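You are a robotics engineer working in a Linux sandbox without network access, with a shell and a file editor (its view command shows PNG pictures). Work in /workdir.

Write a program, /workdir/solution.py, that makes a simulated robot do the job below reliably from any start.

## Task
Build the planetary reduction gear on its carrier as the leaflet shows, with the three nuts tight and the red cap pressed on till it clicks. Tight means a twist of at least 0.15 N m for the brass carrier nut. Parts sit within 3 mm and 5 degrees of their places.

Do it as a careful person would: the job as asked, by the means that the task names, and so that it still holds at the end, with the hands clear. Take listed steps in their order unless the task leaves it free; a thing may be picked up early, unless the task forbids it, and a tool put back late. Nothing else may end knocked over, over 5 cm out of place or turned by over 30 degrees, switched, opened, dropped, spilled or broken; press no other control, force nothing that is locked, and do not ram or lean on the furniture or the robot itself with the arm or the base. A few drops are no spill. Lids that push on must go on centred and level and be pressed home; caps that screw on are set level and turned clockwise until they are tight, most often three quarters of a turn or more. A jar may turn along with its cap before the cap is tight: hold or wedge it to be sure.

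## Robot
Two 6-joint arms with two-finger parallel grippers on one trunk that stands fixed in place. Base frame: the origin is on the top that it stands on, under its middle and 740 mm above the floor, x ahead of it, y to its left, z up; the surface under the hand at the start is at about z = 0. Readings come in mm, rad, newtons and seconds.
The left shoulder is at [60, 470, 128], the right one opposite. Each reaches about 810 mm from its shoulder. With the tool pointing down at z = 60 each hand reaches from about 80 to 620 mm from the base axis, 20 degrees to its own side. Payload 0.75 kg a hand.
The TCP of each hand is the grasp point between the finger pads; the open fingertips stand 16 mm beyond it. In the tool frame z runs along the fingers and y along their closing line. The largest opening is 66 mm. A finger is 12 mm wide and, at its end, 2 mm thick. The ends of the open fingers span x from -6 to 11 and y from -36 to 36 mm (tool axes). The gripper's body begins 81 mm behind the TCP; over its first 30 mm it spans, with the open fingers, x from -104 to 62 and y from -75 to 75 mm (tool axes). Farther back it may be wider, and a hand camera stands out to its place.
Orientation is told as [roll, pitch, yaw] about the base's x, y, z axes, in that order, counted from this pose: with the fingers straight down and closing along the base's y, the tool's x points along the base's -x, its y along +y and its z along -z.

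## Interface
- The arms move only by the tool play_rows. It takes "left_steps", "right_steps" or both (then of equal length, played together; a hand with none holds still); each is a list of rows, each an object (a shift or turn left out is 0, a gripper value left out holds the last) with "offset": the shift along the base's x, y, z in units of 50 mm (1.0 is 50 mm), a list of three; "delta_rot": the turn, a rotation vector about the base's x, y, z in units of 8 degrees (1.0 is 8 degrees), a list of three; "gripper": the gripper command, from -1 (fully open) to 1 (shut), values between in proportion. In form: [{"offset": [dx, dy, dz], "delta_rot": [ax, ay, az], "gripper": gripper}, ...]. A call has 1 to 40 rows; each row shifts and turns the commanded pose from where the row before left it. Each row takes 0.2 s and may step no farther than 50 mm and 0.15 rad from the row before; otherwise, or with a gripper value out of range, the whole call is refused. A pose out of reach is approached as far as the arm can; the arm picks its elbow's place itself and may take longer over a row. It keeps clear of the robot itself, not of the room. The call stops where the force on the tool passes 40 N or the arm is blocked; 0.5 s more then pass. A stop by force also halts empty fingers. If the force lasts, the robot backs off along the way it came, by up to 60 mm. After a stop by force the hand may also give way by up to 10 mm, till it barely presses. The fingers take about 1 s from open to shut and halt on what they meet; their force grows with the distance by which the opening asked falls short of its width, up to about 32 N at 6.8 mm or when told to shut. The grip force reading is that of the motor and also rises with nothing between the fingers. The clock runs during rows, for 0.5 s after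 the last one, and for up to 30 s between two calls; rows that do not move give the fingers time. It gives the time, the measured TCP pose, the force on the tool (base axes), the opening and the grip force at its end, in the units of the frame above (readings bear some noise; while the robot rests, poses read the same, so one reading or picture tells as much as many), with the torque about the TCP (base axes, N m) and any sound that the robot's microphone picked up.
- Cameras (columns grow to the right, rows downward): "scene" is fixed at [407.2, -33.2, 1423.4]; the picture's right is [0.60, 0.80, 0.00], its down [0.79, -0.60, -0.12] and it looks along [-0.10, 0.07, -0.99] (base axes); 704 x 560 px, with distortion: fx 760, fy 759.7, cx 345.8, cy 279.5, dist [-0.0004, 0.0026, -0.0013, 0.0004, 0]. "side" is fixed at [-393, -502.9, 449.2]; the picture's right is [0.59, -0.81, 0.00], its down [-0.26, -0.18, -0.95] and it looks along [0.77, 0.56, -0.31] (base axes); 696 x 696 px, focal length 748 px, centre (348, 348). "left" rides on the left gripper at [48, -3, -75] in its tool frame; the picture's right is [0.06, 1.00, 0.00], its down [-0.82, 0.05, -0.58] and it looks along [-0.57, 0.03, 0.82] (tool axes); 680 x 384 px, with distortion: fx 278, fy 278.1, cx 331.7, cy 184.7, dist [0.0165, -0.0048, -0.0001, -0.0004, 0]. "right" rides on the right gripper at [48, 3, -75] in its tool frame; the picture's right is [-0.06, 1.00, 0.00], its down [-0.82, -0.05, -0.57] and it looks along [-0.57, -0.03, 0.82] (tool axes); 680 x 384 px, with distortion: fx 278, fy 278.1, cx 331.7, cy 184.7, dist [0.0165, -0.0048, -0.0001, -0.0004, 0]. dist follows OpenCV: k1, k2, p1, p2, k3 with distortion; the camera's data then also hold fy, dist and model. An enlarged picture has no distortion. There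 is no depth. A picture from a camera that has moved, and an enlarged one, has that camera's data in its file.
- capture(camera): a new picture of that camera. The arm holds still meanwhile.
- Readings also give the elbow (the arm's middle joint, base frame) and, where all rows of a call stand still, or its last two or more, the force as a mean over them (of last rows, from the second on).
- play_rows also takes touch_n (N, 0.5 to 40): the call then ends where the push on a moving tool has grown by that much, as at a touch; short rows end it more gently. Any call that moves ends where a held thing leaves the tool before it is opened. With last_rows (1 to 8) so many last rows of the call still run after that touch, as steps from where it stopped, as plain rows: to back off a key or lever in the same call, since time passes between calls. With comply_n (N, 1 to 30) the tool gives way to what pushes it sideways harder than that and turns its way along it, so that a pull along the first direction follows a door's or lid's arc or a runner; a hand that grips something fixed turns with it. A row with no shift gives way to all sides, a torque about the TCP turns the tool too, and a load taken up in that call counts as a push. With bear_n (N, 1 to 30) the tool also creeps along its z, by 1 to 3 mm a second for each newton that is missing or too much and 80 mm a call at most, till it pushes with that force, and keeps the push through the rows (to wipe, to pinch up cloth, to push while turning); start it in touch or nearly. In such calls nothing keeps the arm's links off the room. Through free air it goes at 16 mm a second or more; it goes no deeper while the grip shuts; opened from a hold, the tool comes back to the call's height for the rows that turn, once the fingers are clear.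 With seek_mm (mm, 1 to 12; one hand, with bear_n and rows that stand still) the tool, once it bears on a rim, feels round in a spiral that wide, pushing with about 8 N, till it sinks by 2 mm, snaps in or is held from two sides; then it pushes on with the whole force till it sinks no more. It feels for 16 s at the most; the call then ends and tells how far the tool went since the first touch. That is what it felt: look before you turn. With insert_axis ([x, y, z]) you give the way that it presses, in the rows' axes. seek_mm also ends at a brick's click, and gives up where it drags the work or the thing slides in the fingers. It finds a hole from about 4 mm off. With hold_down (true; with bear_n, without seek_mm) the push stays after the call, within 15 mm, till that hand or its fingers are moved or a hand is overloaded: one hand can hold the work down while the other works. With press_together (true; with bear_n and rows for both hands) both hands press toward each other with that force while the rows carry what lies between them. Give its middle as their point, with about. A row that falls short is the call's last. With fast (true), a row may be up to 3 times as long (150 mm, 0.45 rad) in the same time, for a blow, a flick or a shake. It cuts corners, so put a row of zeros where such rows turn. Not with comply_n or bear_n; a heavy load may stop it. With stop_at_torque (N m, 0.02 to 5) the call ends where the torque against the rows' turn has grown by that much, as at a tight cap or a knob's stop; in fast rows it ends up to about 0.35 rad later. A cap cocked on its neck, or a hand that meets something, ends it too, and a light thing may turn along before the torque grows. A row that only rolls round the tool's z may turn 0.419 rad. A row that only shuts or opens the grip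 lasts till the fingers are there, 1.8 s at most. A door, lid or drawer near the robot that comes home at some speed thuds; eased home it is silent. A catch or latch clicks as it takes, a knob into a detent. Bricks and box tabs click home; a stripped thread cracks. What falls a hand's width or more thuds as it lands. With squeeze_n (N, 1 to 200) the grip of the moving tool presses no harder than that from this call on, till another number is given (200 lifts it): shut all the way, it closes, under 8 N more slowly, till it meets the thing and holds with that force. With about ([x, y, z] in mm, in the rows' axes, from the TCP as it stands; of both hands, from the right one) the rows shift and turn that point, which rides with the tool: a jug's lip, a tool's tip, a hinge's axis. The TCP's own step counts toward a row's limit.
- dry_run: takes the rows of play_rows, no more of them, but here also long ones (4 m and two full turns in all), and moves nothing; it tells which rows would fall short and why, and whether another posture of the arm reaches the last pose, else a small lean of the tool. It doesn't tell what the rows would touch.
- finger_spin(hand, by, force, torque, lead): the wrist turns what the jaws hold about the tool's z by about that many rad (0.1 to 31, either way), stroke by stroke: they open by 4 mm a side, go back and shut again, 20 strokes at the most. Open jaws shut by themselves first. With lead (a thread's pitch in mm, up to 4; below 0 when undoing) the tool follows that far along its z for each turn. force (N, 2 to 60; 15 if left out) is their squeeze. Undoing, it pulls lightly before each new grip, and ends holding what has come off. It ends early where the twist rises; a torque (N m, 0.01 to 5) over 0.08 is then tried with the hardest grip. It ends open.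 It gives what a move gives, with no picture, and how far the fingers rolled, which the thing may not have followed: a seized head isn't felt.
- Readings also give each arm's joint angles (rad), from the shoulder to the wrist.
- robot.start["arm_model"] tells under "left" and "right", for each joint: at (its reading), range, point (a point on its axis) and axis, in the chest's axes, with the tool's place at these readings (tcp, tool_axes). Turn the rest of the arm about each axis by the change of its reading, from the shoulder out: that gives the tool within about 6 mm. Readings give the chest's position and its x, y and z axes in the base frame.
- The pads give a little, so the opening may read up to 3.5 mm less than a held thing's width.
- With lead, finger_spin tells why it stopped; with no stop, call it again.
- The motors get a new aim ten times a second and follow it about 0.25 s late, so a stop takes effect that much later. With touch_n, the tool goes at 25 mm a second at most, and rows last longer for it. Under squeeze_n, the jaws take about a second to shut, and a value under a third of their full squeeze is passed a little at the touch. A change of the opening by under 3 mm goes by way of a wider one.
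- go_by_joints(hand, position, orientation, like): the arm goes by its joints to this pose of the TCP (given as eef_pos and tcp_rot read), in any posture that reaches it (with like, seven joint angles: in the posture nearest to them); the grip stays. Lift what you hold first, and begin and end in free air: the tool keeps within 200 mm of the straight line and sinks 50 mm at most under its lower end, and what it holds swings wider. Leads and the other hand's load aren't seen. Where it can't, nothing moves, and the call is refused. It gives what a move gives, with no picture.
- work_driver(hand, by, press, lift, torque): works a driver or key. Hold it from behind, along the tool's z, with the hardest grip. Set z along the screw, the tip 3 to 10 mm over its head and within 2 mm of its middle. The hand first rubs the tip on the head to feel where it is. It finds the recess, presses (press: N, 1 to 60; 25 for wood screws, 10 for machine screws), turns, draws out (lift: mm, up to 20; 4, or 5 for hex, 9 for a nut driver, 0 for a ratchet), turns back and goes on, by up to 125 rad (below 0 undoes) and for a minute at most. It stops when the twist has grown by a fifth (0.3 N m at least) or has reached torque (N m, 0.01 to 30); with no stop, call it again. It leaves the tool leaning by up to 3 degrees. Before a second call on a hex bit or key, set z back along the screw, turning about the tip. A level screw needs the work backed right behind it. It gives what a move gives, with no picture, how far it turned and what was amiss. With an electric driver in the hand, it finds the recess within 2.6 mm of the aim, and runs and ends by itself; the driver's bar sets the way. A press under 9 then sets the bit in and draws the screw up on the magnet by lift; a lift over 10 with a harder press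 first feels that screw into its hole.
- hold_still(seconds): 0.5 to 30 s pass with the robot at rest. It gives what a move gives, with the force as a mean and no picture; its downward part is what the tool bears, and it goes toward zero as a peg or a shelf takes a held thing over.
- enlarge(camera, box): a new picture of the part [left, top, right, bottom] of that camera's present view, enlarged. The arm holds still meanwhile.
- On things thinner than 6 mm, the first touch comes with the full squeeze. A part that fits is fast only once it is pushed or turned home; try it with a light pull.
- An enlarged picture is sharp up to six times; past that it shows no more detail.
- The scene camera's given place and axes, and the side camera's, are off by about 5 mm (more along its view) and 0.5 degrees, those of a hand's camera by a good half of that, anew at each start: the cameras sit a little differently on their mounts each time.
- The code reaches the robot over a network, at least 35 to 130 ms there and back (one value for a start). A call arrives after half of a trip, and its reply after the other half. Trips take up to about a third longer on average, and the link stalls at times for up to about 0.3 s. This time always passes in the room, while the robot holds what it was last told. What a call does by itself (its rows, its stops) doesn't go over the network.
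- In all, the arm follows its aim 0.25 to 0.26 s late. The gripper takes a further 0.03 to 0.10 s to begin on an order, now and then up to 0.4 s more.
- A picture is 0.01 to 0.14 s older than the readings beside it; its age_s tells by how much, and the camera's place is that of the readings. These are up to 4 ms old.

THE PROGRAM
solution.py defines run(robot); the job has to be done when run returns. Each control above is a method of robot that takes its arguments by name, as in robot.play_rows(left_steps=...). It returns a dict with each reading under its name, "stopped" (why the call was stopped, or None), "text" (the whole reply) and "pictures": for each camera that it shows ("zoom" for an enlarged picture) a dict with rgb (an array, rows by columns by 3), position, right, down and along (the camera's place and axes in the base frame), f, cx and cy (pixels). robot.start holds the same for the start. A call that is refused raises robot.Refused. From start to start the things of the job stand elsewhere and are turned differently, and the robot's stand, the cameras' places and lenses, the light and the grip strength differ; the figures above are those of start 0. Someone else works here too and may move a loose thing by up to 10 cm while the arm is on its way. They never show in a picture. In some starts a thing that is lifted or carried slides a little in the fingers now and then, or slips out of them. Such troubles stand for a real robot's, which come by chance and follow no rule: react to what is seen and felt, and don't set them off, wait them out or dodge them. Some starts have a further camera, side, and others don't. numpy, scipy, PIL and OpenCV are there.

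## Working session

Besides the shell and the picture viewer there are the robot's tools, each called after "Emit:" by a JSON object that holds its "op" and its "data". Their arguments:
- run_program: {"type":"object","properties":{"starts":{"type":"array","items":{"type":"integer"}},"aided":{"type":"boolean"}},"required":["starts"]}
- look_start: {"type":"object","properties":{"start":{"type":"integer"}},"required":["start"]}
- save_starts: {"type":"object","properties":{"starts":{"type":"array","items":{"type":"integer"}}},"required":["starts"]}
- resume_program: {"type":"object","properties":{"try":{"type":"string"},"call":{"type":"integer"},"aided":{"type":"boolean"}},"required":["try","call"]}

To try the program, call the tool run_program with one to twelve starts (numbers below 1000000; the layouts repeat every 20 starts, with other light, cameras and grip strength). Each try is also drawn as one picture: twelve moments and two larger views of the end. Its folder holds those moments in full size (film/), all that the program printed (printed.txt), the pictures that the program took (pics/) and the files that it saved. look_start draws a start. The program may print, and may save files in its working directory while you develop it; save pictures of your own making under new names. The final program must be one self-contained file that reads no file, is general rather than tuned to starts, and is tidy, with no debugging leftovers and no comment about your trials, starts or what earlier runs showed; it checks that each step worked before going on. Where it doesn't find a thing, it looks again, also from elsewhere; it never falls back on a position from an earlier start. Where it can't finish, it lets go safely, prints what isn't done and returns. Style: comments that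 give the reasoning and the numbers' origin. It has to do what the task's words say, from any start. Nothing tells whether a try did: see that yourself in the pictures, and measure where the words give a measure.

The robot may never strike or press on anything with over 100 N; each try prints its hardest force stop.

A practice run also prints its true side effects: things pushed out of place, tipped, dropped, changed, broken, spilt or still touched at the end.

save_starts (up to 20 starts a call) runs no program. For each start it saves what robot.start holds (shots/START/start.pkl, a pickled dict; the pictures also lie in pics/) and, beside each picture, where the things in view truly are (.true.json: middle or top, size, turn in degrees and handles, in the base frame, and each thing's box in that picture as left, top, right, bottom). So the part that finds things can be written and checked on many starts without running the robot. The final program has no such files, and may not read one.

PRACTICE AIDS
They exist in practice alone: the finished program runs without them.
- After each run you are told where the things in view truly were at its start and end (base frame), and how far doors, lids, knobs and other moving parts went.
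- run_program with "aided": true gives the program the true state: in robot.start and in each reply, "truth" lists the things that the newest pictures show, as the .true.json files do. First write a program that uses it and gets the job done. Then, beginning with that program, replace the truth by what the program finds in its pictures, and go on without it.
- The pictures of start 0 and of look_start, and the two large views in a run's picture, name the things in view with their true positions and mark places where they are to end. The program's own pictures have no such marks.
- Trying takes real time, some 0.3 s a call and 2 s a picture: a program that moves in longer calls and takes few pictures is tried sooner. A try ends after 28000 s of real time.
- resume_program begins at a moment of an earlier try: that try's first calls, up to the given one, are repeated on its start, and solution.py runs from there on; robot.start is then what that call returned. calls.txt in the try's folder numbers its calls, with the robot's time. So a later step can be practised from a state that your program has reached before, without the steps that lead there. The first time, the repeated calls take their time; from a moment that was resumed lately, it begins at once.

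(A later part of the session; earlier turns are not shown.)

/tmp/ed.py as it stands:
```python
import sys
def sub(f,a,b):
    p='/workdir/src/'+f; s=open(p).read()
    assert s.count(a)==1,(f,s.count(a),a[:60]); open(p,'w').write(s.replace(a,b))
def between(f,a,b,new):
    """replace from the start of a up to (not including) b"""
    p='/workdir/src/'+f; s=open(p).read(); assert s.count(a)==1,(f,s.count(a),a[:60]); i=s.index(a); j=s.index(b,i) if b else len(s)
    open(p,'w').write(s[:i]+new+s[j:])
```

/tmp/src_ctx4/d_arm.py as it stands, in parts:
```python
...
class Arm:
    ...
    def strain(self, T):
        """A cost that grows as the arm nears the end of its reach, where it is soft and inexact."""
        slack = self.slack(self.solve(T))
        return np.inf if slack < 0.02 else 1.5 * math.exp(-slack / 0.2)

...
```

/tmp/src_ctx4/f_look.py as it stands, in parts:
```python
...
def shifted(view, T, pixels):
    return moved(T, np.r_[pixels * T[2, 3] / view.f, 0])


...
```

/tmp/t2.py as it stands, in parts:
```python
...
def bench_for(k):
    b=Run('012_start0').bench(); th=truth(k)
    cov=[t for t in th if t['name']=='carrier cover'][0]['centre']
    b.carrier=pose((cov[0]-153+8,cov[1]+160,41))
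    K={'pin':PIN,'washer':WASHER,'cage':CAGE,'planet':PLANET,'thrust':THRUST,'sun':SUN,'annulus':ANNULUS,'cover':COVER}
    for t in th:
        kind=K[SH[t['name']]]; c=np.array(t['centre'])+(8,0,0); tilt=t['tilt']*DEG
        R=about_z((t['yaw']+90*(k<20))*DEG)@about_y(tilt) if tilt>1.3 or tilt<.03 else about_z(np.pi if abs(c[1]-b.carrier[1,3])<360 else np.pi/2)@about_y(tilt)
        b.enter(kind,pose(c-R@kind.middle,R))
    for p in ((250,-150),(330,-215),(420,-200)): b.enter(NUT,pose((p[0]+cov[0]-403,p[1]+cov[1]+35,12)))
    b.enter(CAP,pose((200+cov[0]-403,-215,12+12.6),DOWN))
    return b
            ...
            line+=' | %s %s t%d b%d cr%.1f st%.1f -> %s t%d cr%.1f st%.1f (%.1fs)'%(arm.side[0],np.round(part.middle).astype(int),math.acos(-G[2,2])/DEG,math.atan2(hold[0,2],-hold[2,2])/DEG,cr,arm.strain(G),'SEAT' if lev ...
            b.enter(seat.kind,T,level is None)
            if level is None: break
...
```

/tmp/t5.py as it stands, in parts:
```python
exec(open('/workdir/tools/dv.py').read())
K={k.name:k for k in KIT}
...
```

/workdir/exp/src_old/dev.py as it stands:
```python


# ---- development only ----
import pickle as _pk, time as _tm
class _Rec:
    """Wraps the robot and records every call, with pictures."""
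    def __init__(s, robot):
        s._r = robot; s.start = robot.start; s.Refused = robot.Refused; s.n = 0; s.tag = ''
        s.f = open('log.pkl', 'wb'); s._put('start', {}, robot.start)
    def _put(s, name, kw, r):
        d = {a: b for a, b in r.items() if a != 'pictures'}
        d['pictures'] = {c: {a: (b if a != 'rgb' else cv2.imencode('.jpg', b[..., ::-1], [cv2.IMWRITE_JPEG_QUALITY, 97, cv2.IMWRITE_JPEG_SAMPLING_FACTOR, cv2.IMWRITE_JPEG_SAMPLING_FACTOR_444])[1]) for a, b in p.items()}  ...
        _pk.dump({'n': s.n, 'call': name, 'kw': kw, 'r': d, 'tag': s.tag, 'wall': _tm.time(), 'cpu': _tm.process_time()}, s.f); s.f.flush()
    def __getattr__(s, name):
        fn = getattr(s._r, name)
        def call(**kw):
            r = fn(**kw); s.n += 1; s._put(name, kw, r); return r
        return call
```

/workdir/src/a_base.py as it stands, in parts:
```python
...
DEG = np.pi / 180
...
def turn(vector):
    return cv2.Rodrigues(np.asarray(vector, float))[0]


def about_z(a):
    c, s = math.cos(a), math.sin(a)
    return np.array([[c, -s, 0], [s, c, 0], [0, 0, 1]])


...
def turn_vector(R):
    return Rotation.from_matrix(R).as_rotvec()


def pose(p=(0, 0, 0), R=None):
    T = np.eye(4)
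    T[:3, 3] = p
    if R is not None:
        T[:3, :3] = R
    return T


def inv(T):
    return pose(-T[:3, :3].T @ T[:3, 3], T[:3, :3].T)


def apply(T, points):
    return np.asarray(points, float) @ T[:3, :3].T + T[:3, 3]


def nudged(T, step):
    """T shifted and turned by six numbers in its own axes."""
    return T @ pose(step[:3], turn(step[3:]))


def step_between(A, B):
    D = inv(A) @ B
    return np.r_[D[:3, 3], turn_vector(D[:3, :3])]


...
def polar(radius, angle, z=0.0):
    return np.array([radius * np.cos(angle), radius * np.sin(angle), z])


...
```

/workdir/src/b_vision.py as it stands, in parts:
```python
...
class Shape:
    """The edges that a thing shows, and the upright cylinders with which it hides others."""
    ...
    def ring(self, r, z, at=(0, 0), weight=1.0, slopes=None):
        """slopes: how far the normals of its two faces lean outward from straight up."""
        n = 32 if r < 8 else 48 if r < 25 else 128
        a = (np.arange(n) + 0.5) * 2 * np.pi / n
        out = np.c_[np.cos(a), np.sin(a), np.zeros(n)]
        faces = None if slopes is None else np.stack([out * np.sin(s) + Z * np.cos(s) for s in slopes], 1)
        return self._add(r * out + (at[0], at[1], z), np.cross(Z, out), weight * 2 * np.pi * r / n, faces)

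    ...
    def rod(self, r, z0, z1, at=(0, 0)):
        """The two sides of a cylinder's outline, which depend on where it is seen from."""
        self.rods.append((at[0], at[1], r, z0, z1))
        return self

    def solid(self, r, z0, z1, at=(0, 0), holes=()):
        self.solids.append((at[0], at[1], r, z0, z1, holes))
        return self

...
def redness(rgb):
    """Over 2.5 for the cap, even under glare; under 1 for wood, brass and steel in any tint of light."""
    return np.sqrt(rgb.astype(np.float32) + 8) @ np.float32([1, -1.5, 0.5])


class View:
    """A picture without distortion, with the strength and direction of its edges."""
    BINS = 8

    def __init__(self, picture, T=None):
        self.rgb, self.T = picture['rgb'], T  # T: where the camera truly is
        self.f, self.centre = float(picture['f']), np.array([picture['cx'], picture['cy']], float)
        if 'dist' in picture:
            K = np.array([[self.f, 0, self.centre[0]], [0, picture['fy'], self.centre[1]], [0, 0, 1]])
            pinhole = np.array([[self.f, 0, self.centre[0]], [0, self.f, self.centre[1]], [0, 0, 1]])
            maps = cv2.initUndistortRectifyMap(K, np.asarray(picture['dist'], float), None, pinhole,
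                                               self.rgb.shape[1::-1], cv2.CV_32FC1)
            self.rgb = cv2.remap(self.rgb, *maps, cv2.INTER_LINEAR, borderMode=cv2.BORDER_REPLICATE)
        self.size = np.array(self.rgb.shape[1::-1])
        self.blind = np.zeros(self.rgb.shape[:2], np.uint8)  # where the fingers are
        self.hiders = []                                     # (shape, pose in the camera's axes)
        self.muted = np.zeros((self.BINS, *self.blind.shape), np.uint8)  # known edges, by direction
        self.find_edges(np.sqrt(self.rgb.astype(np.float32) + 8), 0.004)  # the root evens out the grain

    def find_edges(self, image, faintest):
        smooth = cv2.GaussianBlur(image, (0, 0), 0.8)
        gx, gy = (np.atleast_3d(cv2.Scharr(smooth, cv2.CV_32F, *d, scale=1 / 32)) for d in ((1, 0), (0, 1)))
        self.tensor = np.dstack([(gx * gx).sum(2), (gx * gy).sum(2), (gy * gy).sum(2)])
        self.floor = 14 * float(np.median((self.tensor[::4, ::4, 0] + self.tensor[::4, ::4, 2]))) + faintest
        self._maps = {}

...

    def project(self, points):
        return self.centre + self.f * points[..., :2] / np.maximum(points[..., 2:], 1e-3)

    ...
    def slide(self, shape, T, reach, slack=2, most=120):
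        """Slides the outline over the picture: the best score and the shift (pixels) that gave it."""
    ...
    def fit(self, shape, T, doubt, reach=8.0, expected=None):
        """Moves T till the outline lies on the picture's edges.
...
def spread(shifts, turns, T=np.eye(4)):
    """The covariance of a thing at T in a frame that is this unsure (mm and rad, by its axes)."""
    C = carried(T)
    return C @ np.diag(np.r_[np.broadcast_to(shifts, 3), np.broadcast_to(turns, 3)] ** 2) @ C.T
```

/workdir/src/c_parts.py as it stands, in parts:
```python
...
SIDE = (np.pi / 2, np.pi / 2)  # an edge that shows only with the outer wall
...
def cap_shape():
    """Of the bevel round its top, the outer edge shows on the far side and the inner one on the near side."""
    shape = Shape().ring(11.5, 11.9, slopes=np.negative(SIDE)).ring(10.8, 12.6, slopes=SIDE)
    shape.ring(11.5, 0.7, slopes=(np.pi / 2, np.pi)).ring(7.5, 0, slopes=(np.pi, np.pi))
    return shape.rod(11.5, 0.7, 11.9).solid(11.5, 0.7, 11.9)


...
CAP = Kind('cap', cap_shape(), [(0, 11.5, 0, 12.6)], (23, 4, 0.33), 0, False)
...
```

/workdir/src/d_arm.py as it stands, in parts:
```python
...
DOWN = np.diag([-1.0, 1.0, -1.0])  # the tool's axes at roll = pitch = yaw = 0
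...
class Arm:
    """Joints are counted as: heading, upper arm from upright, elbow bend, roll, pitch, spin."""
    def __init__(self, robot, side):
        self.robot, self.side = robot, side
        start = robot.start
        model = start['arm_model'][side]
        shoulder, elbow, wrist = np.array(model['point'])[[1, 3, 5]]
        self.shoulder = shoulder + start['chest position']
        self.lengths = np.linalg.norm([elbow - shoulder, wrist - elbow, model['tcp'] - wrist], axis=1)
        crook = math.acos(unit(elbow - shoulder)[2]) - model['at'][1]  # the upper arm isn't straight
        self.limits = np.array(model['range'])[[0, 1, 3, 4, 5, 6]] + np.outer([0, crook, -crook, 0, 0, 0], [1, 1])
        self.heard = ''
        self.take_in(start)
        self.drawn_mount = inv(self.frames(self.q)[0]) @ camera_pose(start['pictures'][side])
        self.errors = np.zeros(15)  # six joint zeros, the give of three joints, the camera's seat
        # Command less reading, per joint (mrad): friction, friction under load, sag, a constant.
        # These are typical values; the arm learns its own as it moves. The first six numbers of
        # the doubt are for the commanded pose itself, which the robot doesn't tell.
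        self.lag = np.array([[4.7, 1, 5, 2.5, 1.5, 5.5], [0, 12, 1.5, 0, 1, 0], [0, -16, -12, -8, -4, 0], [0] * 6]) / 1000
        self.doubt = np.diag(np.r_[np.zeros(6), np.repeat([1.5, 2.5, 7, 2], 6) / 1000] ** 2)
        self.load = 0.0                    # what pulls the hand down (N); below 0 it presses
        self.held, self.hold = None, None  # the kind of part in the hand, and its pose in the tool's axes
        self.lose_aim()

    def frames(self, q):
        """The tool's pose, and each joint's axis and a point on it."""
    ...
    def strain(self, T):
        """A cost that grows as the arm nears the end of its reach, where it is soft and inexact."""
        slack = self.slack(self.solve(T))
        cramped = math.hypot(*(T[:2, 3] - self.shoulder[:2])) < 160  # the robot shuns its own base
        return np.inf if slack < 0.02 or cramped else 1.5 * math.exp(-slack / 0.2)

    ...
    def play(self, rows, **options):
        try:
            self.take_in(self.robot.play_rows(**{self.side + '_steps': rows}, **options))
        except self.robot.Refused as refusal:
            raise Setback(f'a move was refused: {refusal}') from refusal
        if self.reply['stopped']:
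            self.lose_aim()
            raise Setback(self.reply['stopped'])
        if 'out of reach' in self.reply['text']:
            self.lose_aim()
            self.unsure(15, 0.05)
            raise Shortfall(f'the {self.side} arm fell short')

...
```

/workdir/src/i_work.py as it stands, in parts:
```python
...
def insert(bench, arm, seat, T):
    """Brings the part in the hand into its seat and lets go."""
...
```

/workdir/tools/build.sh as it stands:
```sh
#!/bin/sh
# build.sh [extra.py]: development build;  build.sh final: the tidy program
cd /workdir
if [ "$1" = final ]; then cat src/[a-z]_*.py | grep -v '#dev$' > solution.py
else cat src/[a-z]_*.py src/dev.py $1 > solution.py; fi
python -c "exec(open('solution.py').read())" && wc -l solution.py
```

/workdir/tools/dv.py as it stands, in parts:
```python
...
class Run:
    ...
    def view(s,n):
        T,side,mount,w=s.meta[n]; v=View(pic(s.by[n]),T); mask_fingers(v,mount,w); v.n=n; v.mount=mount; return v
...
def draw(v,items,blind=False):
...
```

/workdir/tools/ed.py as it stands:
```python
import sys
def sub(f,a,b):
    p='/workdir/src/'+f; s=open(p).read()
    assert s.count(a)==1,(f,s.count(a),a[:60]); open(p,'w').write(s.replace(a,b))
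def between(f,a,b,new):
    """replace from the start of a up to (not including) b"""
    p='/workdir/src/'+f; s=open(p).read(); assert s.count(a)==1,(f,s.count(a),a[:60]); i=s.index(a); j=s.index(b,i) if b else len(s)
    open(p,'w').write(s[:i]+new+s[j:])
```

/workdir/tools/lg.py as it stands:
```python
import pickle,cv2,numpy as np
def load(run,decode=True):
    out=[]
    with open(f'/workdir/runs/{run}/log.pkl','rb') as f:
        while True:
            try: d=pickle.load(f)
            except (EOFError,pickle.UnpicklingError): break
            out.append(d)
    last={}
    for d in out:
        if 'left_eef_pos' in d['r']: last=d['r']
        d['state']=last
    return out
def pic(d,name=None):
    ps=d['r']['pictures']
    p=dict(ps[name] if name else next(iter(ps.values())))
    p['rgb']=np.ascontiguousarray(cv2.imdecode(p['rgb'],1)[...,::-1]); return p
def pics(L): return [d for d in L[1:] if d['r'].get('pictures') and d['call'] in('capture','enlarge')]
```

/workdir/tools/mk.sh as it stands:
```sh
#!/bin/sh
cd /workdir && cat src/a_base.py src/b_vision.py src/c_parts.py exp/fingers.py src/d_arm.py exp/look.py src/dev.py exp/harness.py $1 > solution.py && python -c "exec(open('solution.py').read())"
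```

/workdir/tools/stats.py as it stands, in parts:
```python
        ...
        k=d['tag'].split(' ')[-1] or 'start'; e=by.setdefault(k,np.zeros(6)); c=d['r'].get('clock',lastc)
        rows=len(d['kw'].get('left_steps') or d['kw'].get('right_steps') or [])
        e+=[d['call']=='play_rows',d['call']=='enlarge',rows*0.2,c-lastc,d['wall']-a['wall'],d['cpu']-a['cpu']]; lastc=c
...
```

```bash
cd /workdir; cat > /tmp/p6.py <<'EOF'
import sys; sys.path.insert(0,'/workdir/tools')
from ed import *
between('b_vision.py','''        self.find_edges(np.sqrt''','''    def project(''','''        self.tensor, self.floor = edge_tensor(np.sqrt(self.rgb.astype(np.float32) + 8), 0.004)  # the root evens out the grain
        self._maps = {}

    def keep_red(self):
        """Keeps only the outlines of red things, and the edges within them."""
        red = redness(self.rgb)
        outlines, floor = edge_tensor(np.maximum(red, 0.5), 0.03)
        within = cv2.erode(np.uint8(cv2.blur(red, (3, 3)) > 2), np.ones((11, 11), np.uint8))
        self.tensor, self._maps = np.where(within[..., None], self.tensor, outlines * self.floor / floor), {}

''')
sub('b_vision.py','''class View:
''','''def edge_tensor(image, faintest):
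    """The products xx, xy and yy of a picture's slopes, and the least power that stands out from its grain."""
    smooth = cv2.GaussianBlur(image, (0, 0), 0.8)
    gx, gy = (np.atleast_3d(cv2.Scharr(smooth, cv2.CV_32F, *d, scale=1 / 32)) for d in ((1, 0), (0, 1)))
    tensor = np.dstack([(gx * gx).sum(2), (gx * gy).sum(2), (gy * gy).sum(2)])
    return tensor, 14 * float(np.median(tensor[::4, ::4, 0] + tensor[::4, ::4, 2])) + faintest


class View:
''')
sub('c_parts.py',"ring(10.8, 12.6, slopes=SIDE)\n","ring(10.8, 12.6, slopes=SIDE).ring(11.5, 8.7, weight=0.5, slopes=SIDE)\n")
EOF
python /tmp/p6.py; tools/build.sh; python /tmp/t5.py | grep -v "{"; python /tmp/t3.py 013_start0 013_start13 013_start17 | grep cap
```

```text
2263 solution.py
013_start0 59 enter 0.68 red 5.4 q0.68 w4.9 q0.43 w2.2
013_start0 855 identify 0.92 red 4.5 q0.93 w6.0 q0.57 w3.6
013_start0 862 hold 0.90 red 5.2
013_start0 871 seated 0.71 red 4.8 new 0.92 [-0.29  0.36  0.81 -1.02 -0.02 -0.  ]
013_start0 875 identify 0.48 red 5.6 q0.47 w2.4 q0.39 w1.7
013_start0 875 identify 0.48 red 5.6 q0.47 w2.4 q0.39 w1.7
013_start0 882 hold 0.66 red 2.9
013_start0 891 seated 0.68 red 3.4 new 0.73 [-0.07  0.14 -0.31 -0.19 -0.71  0.  ]
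013_start13 55 enter 0.62 red 4.9 q0.61 w4.0 q0.40 w1.8
013_start13 799 identify 0.52 red 5.3 q0.69 w4.8 q0.38 w1.5
013_start13 799 identify 0.52 red 5.3 q0.69 w4.8 q0.38 w1.5
013_start13 806 hold 0.51 red 5.3
013_start13 819 seated 0.50 red 0.6 new 0.04 [-0.57  1.59 -3.46 -2.23 -0.83  0.  ]
013_start13 824 identify 0.15 red 4.0 q0.16 w-1.0 q0.20 w-0.7
013_start13 824 identify 0.15 red 4.0 q0.16 w-1.0 q0.20 w-0.7
013_start13 1003 doubtful 0.20 red 1.7 q0.20 w-0.5 q0.22 w-0.4
013_start13 1005 doubtful 0.21 red 1.7 q0.14 w-1.0 q0.20 w-0.5
013_start17 57 enter 0.67 red 4.7 q0.65 w4.5 q0.48 w2.7
013_start17 781 identify 0.75 red 3.7 q0.74 w5.5 q0.42 w2.0
013_start17 788 hold 0.78 red 2.7
013_start17 796 identify 0.82 red 4.1 q0.81 w6.2 q0.33 w0.9
013_start17 803 hold 0.69 red 4.7
013_start17 813 seated 0.67 red 4.8 new 0.77 [-0.83  0.69  0.11 -0.22 -0.12  0.  ]
013_start4 55 enter 0.64 red 4.7 q0.61 w4.1 q0.40 w1.8
013_start0 862 cap old 0.9 0.81 [-0.32  0.27  0.47  0.07  0.41  0.  ] new 0.90 0.67 m0.78 [-0.38  0.58  0.17  1.67  0.5  -0.  ] 0.1s
013_start0 882 cap old 0.66 0.41 [ 2.29 -1.7  -5.17  0.08 -2.56 -0.  ] new 0.75 0.62 m0.57 [ 2.39 -1.9  -5.59 -0.33 -2.47  0.38] 0.1s
013_start13 806 cap old 0.51 0.02 [ 6.11  0.95 -4.91 -3.33  3.58  0.09] new 0.63 0.46 m0.53 [ 0.13  0.33  1.49 -1.7   4.12  0.03] 0.1s
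013_start17 788 cap old 0.78 0.65 [-0.15  0.01  0.07 -0.03 -0.08 -0.01] new 0.81 0.72 m0.75 [-0.45 -0.07 -0.67 -0.03  0.05 -0.01] 0.1s
013_start17 803 cap old 0.69 0.58 [ 0.17 -0.01  0.21  0.05 -0.08 -0.09] new 0.64 0.55 m0.59 [ 0.38 -0.06  0.46 -2.01 -4.39  0.01] 0.1s
```

```bash
cd /workdir; cat > /tmp/t6.py <<'EOF'
exec(open('/workdir/tools/dv.py').read())
imgs=[]
for name,n,step in (('013_start17',803,(0,)*6),('013_start13',806,(6.11,.95,-4.91,-3.33/57,3.58/57,0))):
    R=Run(name); v=R.view(n); C=[T for nm,T,t in R.marks[n]][0]@inv(nudged(np.eye(4),np.array(step,float))); v.keep_red()
    f=v.fit(CAP.shape,C,spread(2,.003),4); print(f.score,f.weakest,step_between(C,f.T)*(1,1,1,57,57,57))
    e=np.clip(np.sqrt((v.tensor[...,0]+v.tensor[...,2])/v.floor)*60,0,255).astype(np.uint8)
    a=draw(v,[(CAP.shape,v.T@f.T,'')]); v.rgb=np.dstack([e]*3); b=draw(v,[(CAP.shape,v.T@f.T,'')])
    imgs+=[cv2.resize(x[70:310,210:470],None,fx=2.5,fy=2.5) for x in (a,b)]
cv2.imwrite('/workdir/view/a.png',np.vstack([np.hstack(imgs[i:i+2]) for i in range(0,len(imgs),2)])[...,::-1])
EOF
python /tmp/t6.py
```

```text
0.737878831995935 0.5561347886779142 [ 0.1   0.   -0.25  0.07  0.   -0.  ]
0.6020473741405966 0.49690756827596144 [ 0.1   0.26  0.22  0.11  0.08 -0.  ]
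```

View /workdir/view/a.png

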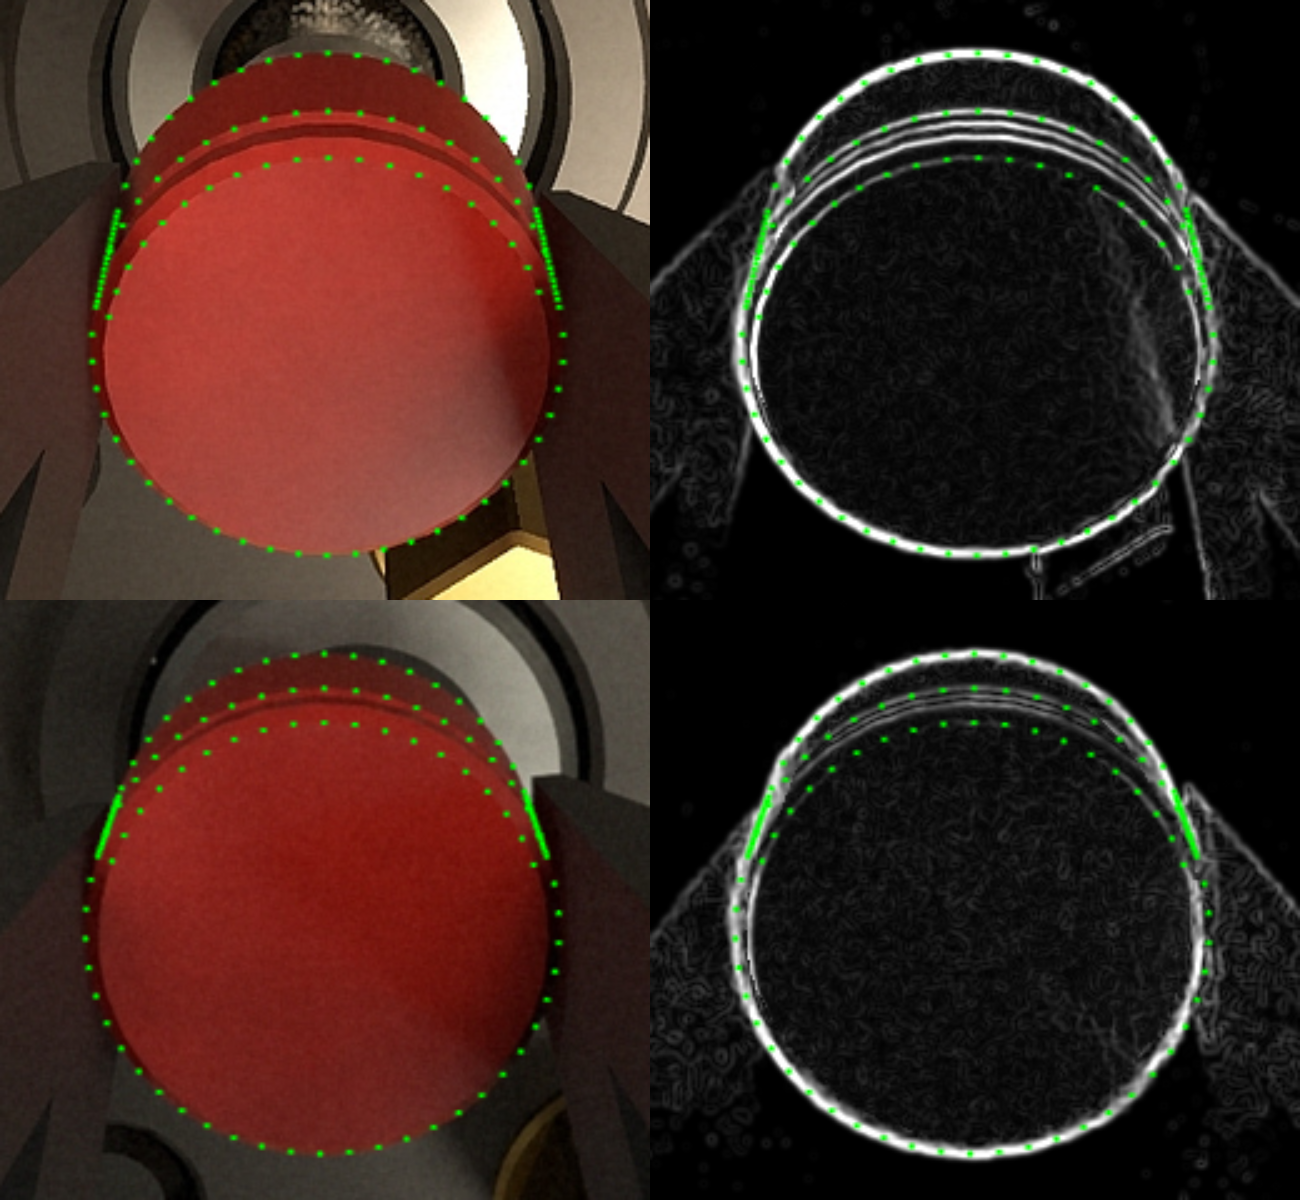

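```bash
cd /workdir; cat > /tmp/p7.py <<'EOF'
import sys; sys.path.insert(0,'/workdir/tools')
from ed import *
between('c_parts.py','def cap_shape():','class Kind:','''def cap_shape():
    shape = Shape().ring(11.5, 11.9, slopes=(0, np.pi / 2)).ring(11.5, 8.7, weight=0.5, slopes=SIDE)
    shape.ring(11.5, 0.7, slopes=(np.pi / 2, np.pi)).ring(7.5, 0, slopes=(np.pi, np.pi))
    return shape.rod(11.5, 0.7, 11.9).solid(11.5, 0.7, 11.9)


''')
between('i_work.py','''        starts = [shifted(view''','''            shift = apply(arm.mount''','''        starts = [shifted(view, T, shift) for _, shift, T in sorted(slides, key=lambda slide: -slide[0])[:3]]
        for T in [view.fit(kind.shape, T, doubt, 8).T for T in starts] + [spun[len(spun) // 2]]:
            fit = view.fit(kind.shape, T, doubt, 4)
''')
EOF
python /tmp/p7.py; tools/build.sh; python /tmp/t5.py | grep -E "seated|enter"; (python /tmp/t3.py 013_start0 013_start13 > /tmp/o1.txt 2>&1 &) ; python /tmp/t3.py 013_start17 013_start4; sleep 5; cat /tmp/o1.txt
```

```text
2262 solution.py
013_start0 59 enter 0.68 red 5.4 q0.67 w4.8 q0.51 w3.5
013_start0 871 seated 0.71 red 4.8 new 0.93 [-0.29  0.36  0.82 -1.06  0.02 -0.  ]
013_start0 891 seated 0.68 red 3.4 new 0.74 [-0.06  0.14 -0.3  -0.23 -0.85 -0.  ]
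013_start13 55 enter 0.62 red 4.9 q0.61 w4.1 q0.46 w2.7
013_start13 819 seated 0.50 red 0.6 new 0.04 [-0.57  1.59 -3.45 -2.23 -0.83  0.  ]
013_start17 57 enter 0.67 red 4.7 q0.71 w5.2 q0.49 w3.1
013_start17 813 seated 0.67 red 4.8 new 0.82 [-0.82  0.7   0.23 -0.85 -0.35 -0.  ]
013_start4 55 enter 0.64 red 4.7 q0.64 w4.4 q0.48 w3.1
013_start17 179 pin old 0.64 0.44 [-3.48  0.63  2.45  0.99  3.49 -0.01] new 0.66 0.48 m0.57 [ 0.49 -0.05 -0.13 -0.2  -0.64  0.  ] 0.0s
013_start17 439 annulus old 0.73 0.64 [ 0.3  -0.52 -0.9  -1.12  0.35 -0.37] new 0.74 0.63 m0.67 [ 0.14 -0.36 -0.3  -0.58  0.66 -0.31] 0.1s
013_start17 448 annulus old 0.84 0.77 [-0.14 -0.23 -0.47 -0.25 -0.35  0.32] new 0.83 0.77 m0.80 [-0.23 -0.07  0.11  0.24 -0.06  0.31] 0.1s
013_start17 788 cap old 0.78 0.65 [-0.15  0.01  0.07 -0.03 -0.08 -0.01] new 0.79 0.72 m0.74 [-0.46 -0.07 -0.69 -0.03  0.05  0.  ] 0.0s
013_start17 803 cap old 0.69 0.58 [ 0.17 -0.01  0.21  0.05 -0.08 -0.09] new 0.84 0.58 m0.71 [ 0.28  0.02 -0.04  0.31 -0.22 -0.01] 0.0s
013_start4 344 pin old 0.67 0.52 [-3.46 -0.7   2.8  -0.54  4.55 -0.01] new 0.63 0.50 m0.56 [ 0.05 -0.06  0.54 -0.03  0.03  0.  ] 0.0s
013_start4 670 annulus old 0.77 0.69 [ 1.04 -0.32 -0.47 -0.3   0.09 -1.  ] new 0.77 0.68 m0.71 [ 1.   -0.18 -0.06  0.1   0.24 -1.01] 0.1s
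013_start0 477 annulus old 0.78 0.53 [ 1.12 -0.29 -3.31  1.25  0.51 -3.59] new 0.77 0.52 m0.61 [ 0.86 -0.62 -2.03  0.28  1.28  3.28] 0.1s
013_start0 862 cap old 0.9 0.81 [-0.32  0.27  0.47  0.07  0.41  0.  ] new 0.91 0.68 m0.79 [-0.31  0.38  0.32  0.66  0.19 -0.  ] 0.1s
013_start0 882 cap old 0.66 0.41 [ 2.29 -1.7  -5.17  0.08 -2.56 -0.  ] new 0.74 0.56 m0.57 [ 2.41 -1.89 -5.57 -0.35 -2.59  0.01] 0.1s
013_start13 151 pin old 0.67 0.44 [ 3.07  0.9   2.21  0.92 -4.18  0.01] new 0.68 0.39 m0.53 [-0.07  0.05  0.33 -0.02 -0.05  0.01] 0.0s
013_start13 405 annulus old 0.79 0.69 [-0.44  0.54 -1.12  1.71  1.22  0.04] new 0.79 0.68 m0.73 [-0.43  0.21 -0.29  0.81  1.27  0.05] 0.1s
013_start13 715 nut old 0.5 0.28 [-0.14  0.31  0.3  -0.31 -0.57 -0.17] new 0.49 0.29 m0.39 [ -0.14   0.28   0.23  -0.21  -0.6  -29.9 ] 0.4s
013_start13 806 cap old 0.51 0.02 [ 6.11  0.95 -4.91 -3.33  3.58  0.09] new 0.72 0.58 m0.65 [ 0.07  0.31  0.24  0.56  0.39 -0.01] 0.0s
```

```bash
cd /workdir; sed -i 's/b.enter(seat.kind,T,level is None)/b.enter(seat.kind,T,seat if level is None else None)/' /tmp/t2.py; (python /tmp/t2.py 19 3 > /tmp/o1.txt 2>&1 &) ; python /tmp/t2.py 2 11 | cut -c1-330; sleep 8; cut -c1-330 /tmp/o1.txt
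```

```text
layout 2
planet   TROUBLE no hand can get at the planet
cap      | r [ 250 -215   18] t36 b-144 cr0.6 st0.0 -> [253   2  23] t54 cr0.2 st0.2 (23.1s) | l [248   5  23] t54 b36 cr0.1 st0.1 -> [408 225  12] t36 cr0.9 st0.0 (5.9s) | l [408 225  18] t0 b0 cr0.4 st0.0 -> SEAT t0 cr0.5 st0.0 (0.9s)
60.982882499694824
layout 11
cap      | r [ 250 -215   18] t36 b-144 cr0.6 st0.0 -> [253   2  23] t54 cr0.2 st0.2 (22.6s) | l [248   5  23] t54 b36 cr0.1 st0.1 -> [408 225  12] t36 cr0.9 st0.0 (7.2s) | l [408 225  18] t0 b0 cr0.4 st0.0 -> SEAT t0 cr0.5 st0.0 (1.1s)
69.2869987487793
layout 19
cap      | r [ 250 -215   18] t36 b-144 cr0.6 st0.0 -> [253 -48  23] t54 cr0.2 st0.1 (26.6s) | l [248 -45  23] t45 b45 cr0.1 st0.1 -> [368 195  12] t45 cr1.0 st0.0 (6.1s) | l [368 195  18] t0 b0 cr0.4 st0.0 -> SEAT t0 cr0.5 st0.0 (0.9s)
69.29232168197632
layout 3
cap      | r [ 250 -215   18] t36 b-144 cr0.6 st0.0 -> [253   2  23] t54 cr0.2 st0.2 (21.5s) | l [248   5  23] t54 b36 cr0.1 st0.1 -> [408 225  12] t36 cr0.9 st0.0 (5.9s) | l [408 225  18] t0 b0 cr0.4 st0.0 -> SEAT t0 cr0.5 st0.0 (0.9s)
45.86423087120056
```

```bash
cd /workdir; cat > /tmp/t7.py <<'EOF'
src=open('/tmp/t2.py').read().split('for k in map')[0]; exec(src)
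for k in range(20):
    b=bench_for(k); sh=b.arms[0].shoulder
    print(k,[(p.kind.name,np.round(p.middle).astype(int).tolist(),int(math.acos(p.T[2,2])/DEG),int(np.linalg.norm((p.middle-sh)[:2]))) for p in b.parts if np.linalg.norm((p.middle-sh)[:2])<200])
EOF
python /tmp/t7.py; grep -h -B1 -A3 "out of reach" -r runs/013_start*/out.txt | head; cat > /tmp/t8.py <<'EOF'
exec(open('/workdir/tools/dv.py').read())
for name in ('013_start0','013_start13','013_start17','013_start4','012_start0','012_start19','012_start3','012_start9'):
    L=load(name); sh=np.array(L[0]['r']['arm_model']['left']['point'][1])+L[0]['r']['chest position']; ok=[]
    for d in L[1:]:
        r=d['r']
        if 'left_steps' not in d['kw']: continue
        p=np.array(r['left_eef_pos']); dist=np.linalg.norm((p-sh)[:2])
        if 'out of reach' in r['text']:
            t=r['text']; i=t.index('out of reach'); print(name,d['n'],p,round(dist),r['left_tcp_rot'],r['left_joint angles'],t[max(0,i-60):i+120].replace('\n',' '))
        else: ok.append((round(dist),round(p[2]),d['n']))
    print(name,sorted(ok)[:6])
EOF
python /tmp/t8.py
```

```text
0 [('cage', [201, 386, 20], 0, 163), ('planet', [225, 461, 20], 0, 165)]
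1 []
2 [('planet', [210, 461, 8], 0, 150)]
3 [('planet', [228, 377, 18], 39, 191)]
4 [('planet', [171, 310, 15], 25, 194)]
5 [('cage', [223, 482, 20], 0, 163), ('cage', [200, 447, 20], 0, 141)]
6 [('planet', [238, 450, 17], 32, 178)]
7 [('cage', [220, 428, 20], 0, 165)]
8 [('planet', [242, 459, 20], 0, 182)]
9 [('planet', [220, 387, 15], 24, 180), ('planet', [244, 479, 20], 0, 184)]
10 [('planet', [200, 374, 8], 0, 169)]
11 []
12 [('planet', [206, 455, 18], 38, 146)]
13 []
14 [('planet', [212, 438, 8], 0, 155)]
15 [('cage', [221, 404, 8], 0, 173), ('planet', [244, 497, 20], 0, 185)]
16 [('cage', [168, 363, 8], 0, 151), ('planet', [215, 425, 20], 0, 161)]
17 [('planet', [202, 368, 8], 0, 174), ('cage', [222, 478, 8], 0, 162)]
18 [('planet', [231, 495, 17], 30, 172)]
19 []
013_start0 345 [168.5 340.  101.5] 169 [0.024, -0.943, -0.057] [1.97, -0.475, 0.0, 2.791, -0.874, 1.388, 2.353] 4, 1.388, 2.353] left_elbow: [92.9, 547.9, 422.0] left hand out of reach, approached as far as the arm can: row 30 (row 30: the arm would meet the robot's body; short by 16.0 mm an
013_start0 [(158, 204, 75), (162, 33, 448), (162, 33, 449), (162, 42, 447), (162, 49, 450), (162, 63, 446)]
013_start13 [(165, 197, 915), (166, 198, 1023), (172, 200, 1045), (172, 201, 937), (177, 204, 867), (177, 205, 975)]
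013_start17 [(156, 23, 326), (157, 24, 325), (157, 31, 324), (157, 38, 327), (158, 64, 323), (158, 69, 321)]
013_start4 177 [192.5 465.   82.9] 133 [0.03, 0.565, 0.105] [-0.002, -0.192, 0.0, 2.416, 0.026, 1.484, 0.086] 6, 1.484, 0.086] left_elbow: [61.0, 470.1, 433.9] left hand out of reach, approached as far as the arm can: row 8 (row 8: the arm would meet the robot's body; short by 17.0 mm and 
013_start4 275 [182.9 503.5  78. ] 127 [-0.171, 0.6, 0.056] [-0.307, -0.15, 0.0, 2.421, 0.026, 1.492, -0.209] , 1.492, -0.209] left_elbow: [73.0, 474.1, 433.9] left hand out of reach, approached as far as the arm can: row 5 (row 5: the arm would meet the robot's body; short by 3.0 mm and 0
013_start4 [(160, 75, 273), (168, 199, 251), (169, 196, 229), (176, 200, 77), (176, 200, 149), (179, 88, 153)]
012_start0 [(157, 203, 73), (169, 192, 75), (257, 206, 59), (258, 204, 71), (266, 249, 7), (266, 249, 9)]
012_start19 [(212, 204, 75), (229, 189, 77), (267, 251, 9), (268, 229, 27), (268, 250, 6), (268, 251, 7)]
012_start3 [(202, 205, 75), (217, 198, 77), (260, 230, 79), (261, 230, 27), (266, 250, 9), (266, 251, 7)]
012_start9 [(211, 211, 75), (227, 200, 77), (262, 229, 27), (263, 230, 79), (266, 250, 6), (266, 250, 7)]
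```

```bash
cd /workdir; cat > exp/dry.py <<'EOF'
def run(robot):
    import json
    arm = Arm(robot, 'left'); rng = np.random.default_rng(1); out = open('dry.jsonl', 'w')
    T0 = arm.frames(arm.q)[0]
    for k in range(420):
        head = rng.uniform(-1.2, 0.3); z = rng.choice([20, 25, 35, 60, 90, 130, 200]); yaw = rng.uniform(-2.6, 2.6)
        tilt = rng.choice([0, 0.3, 0.6, 0.9]) * rng.uniform(0.7, 1.1); d = rng.uniform(0, 2 * np.pi)
        R = about_z(head) @ turn(polar(tilt, d)) @ about_z(yaw) @ DOWN
        A = pose(arm.shoulder * (1, 1, 0) + polar(300, head, z), R)
        if not np.isfinite(arm.strain(A)): continue
        rows = [{'offset': list((A[:3, 3] - T0[:3, 3]) / 50), 'delta_rot': list(turn_vector(R @ T0[:3, :3].T) / (8 * DEG))}]
        rows += [{'offset': list(polar(-100, head) / 50)}] + [{'offset': list(polar(-10, head) / 50)}] * 13
        try: r = robot.dry_run(left_steps=rows)
        except robot.Refused as e: r = {'text': 'REFUSED ' + str(e)}
        out.write(json.dumps(dict(A=A.tolist(), head=head, z=int(z), yaw=yaw, tilt=tilt, d=d, text=r['text'], keys=list(r))) + '\n'); out.flush()
EOF
python - <<'EOF'
import sys; sys.path.insert(0,'/workdir/tools')
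from ed import *
sub('d_arm.py','''        cramped = math.hypot(*(T[:2, 3] - self.shoulder[:2])) < 160  # the robot shuns its own base
        return np.inf if slack < 0.02 or cramped else''','''        return np.inf if slack < 0.02 else''')
EOF
tools/build.sh exp/dry.py
```

```text
2276 solution.py
```

Emit:
{"op": "run_program", "data": {"starts": [2]}}

```text
start 2: the program ran to its end; ended at 43 s after 404 calls; force stops 0; side effects: none; picture: runs/014_start2/film.png
truly, at the start (base frame, mm): planet pin middle [249.0, -231.0, 30.0], turned 72.0 degrees; brass planet washer middle [345.0, -5.0, 23.0], turned -90.0 degrees; needle roller cage middle [262.0, 334.0, 20.0], turned 21.0 degrees; planet gear middle [184.0, -31.0, 8.0], turned -79.0 degrees; planet pin middle [199.0, -166.0, 18.0], turned 106.0 degrees; brass planet washer middle [345.0, -63.0, 23.0], turned -90.0 degrees; needle roller cage middle [424.0, 158.0, 20.0], turned 62.0 degrees; planet gear middle [202.0, 461.0, 8.0], turned 94.0 degrees; planet pin middle [206.0, -90.0, 6.0], turned 70.0 degrees; brass planet washer middle [345.0, -121.0, 23.0], turned -90.0 degrees; needle roller cage middle [478.0, 141.0, 20.0], turned 110.0 degrees; planet gear middle [277.0, 509.0, 16.0], turned -150.0 degrees; copper thrust ring middle [470.0, 85.0, 23.0], turned -90.0 degrees; sun gear middle [213.0, 277.0, 25.0], turned -113.0 degrees; annulus gear middle [447.0, 330.0, 22.0], turned -90.0 degrees; carrier cover middle [453.0, -35.0, 30.0], turned -90.0 degrees
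truly, at the end (base frame, mm): planet pin middle [249.0, -231.0, 30.0], turned 72.0 degrees; brass planet washer middle [345.0, -5.0, 23.0], turned -90.0 degrees; needle roller cage middle [262.0, 334.0, 20.0], turned 21.0 degrees; planet gear middle [184.0, -31.0, 8.0], turned -79.0 degrees; planet pin middle [199.0, -166.0, 18.0], turned 106.0 degrees; brass planet washer middle [345.0, -63.0, 23.0], turned -90.0 degrees; needle roller cage middle [424.0, 158.0, 20.0], turned 62.0 degrees; planet gear middle [202.0, 461.0, 8.0], turned 94.0 degrees; planet pin middle [206.0, -90.0, 6.0], turned 70.0 degrees; brass planet washer middle [345.0, -121.0, 23.0], turned -90.0 degrees; needle roller cage middle [478.0, 141.0, 20.0], turned 110.0 degrees; planet gear middle [277.0, 509.0, 16.0], turned -150.0 degrees; copper thrust ring middle [470.0, 85.0, 23.0], turned -90.0 degrees; sun gear middle [213.0, 277.0, 25.0], turned -113.0 degrees; annulus gear middle [447.0, 330.0, 22.0], turned -90.0 degrees; carrier cover middle [453.0, -35.0, 30.0], turned -90.0 degrees
```

```bash
cd /workdir; python - <<'EOF'
import json
D=[json.loads(l) for l in open('runs/014_start2/dry.jsonl')]
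print(len(D),D[0]['keys'])
for d in D[:7]: print(d['z'],round(d['tilt'],2),round(d['d'],2),round(d['yaw'],2),d['text'][:700],'\n')
EOF
```

```text
404 ['stopped', 'text', 'left hand would fall short', 'pictures']
130 0.97 1.96 -1.85 left hand would fall short: row 15 (row 15: the arm would meet the robot's body; short by 4.0 mm and 0.0 rad; no clear posture reaches the last pose from here; it does with the tool turned by [0.105, -0.175, -0.175] rad about the base axes) 

25 0.83 0.17 -0.47 left hand would fall short: row 8, 9, 10, 11, 12, 13, 14, 15 (row 8: the arm would meet the robot's body; short by 4.0 mm and 0.0 rad; no clear posture reaches the last pose from here) 

130 0.61 1.91 -0.89 every row is in reach 

200 0.0 1.65 -0.5 every row is in reach 

20 0.33 6.04 -0.08 left hand would fall short: row 8, 9, 10, 11, 12, 13, 14, 15 (row 8: the arm would meet the robot's body; short by 4.0 mm and 0.0 rad; no clear posture reaches the last pose from here) 

35 0.46 6.09 -1.16 left hand would fall short: row 5, 6, 7, 8, 9, 10, 11, 12, 13, 14, 15 (row 5: the arm would meet the robot's body; short by 12.0 mm and 0.0 rad; no clear posture reaches the last pose from here) 

35 0.0 3.85 0.64 left hand would fall short: row 7, 8, 9, 10, 11, 12, 13, 14, 15 (row 7: the arm would meet the robot's body; short by 7.0 mm and 0.0 rad; no clear posture reaches the last pose from here) 
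```

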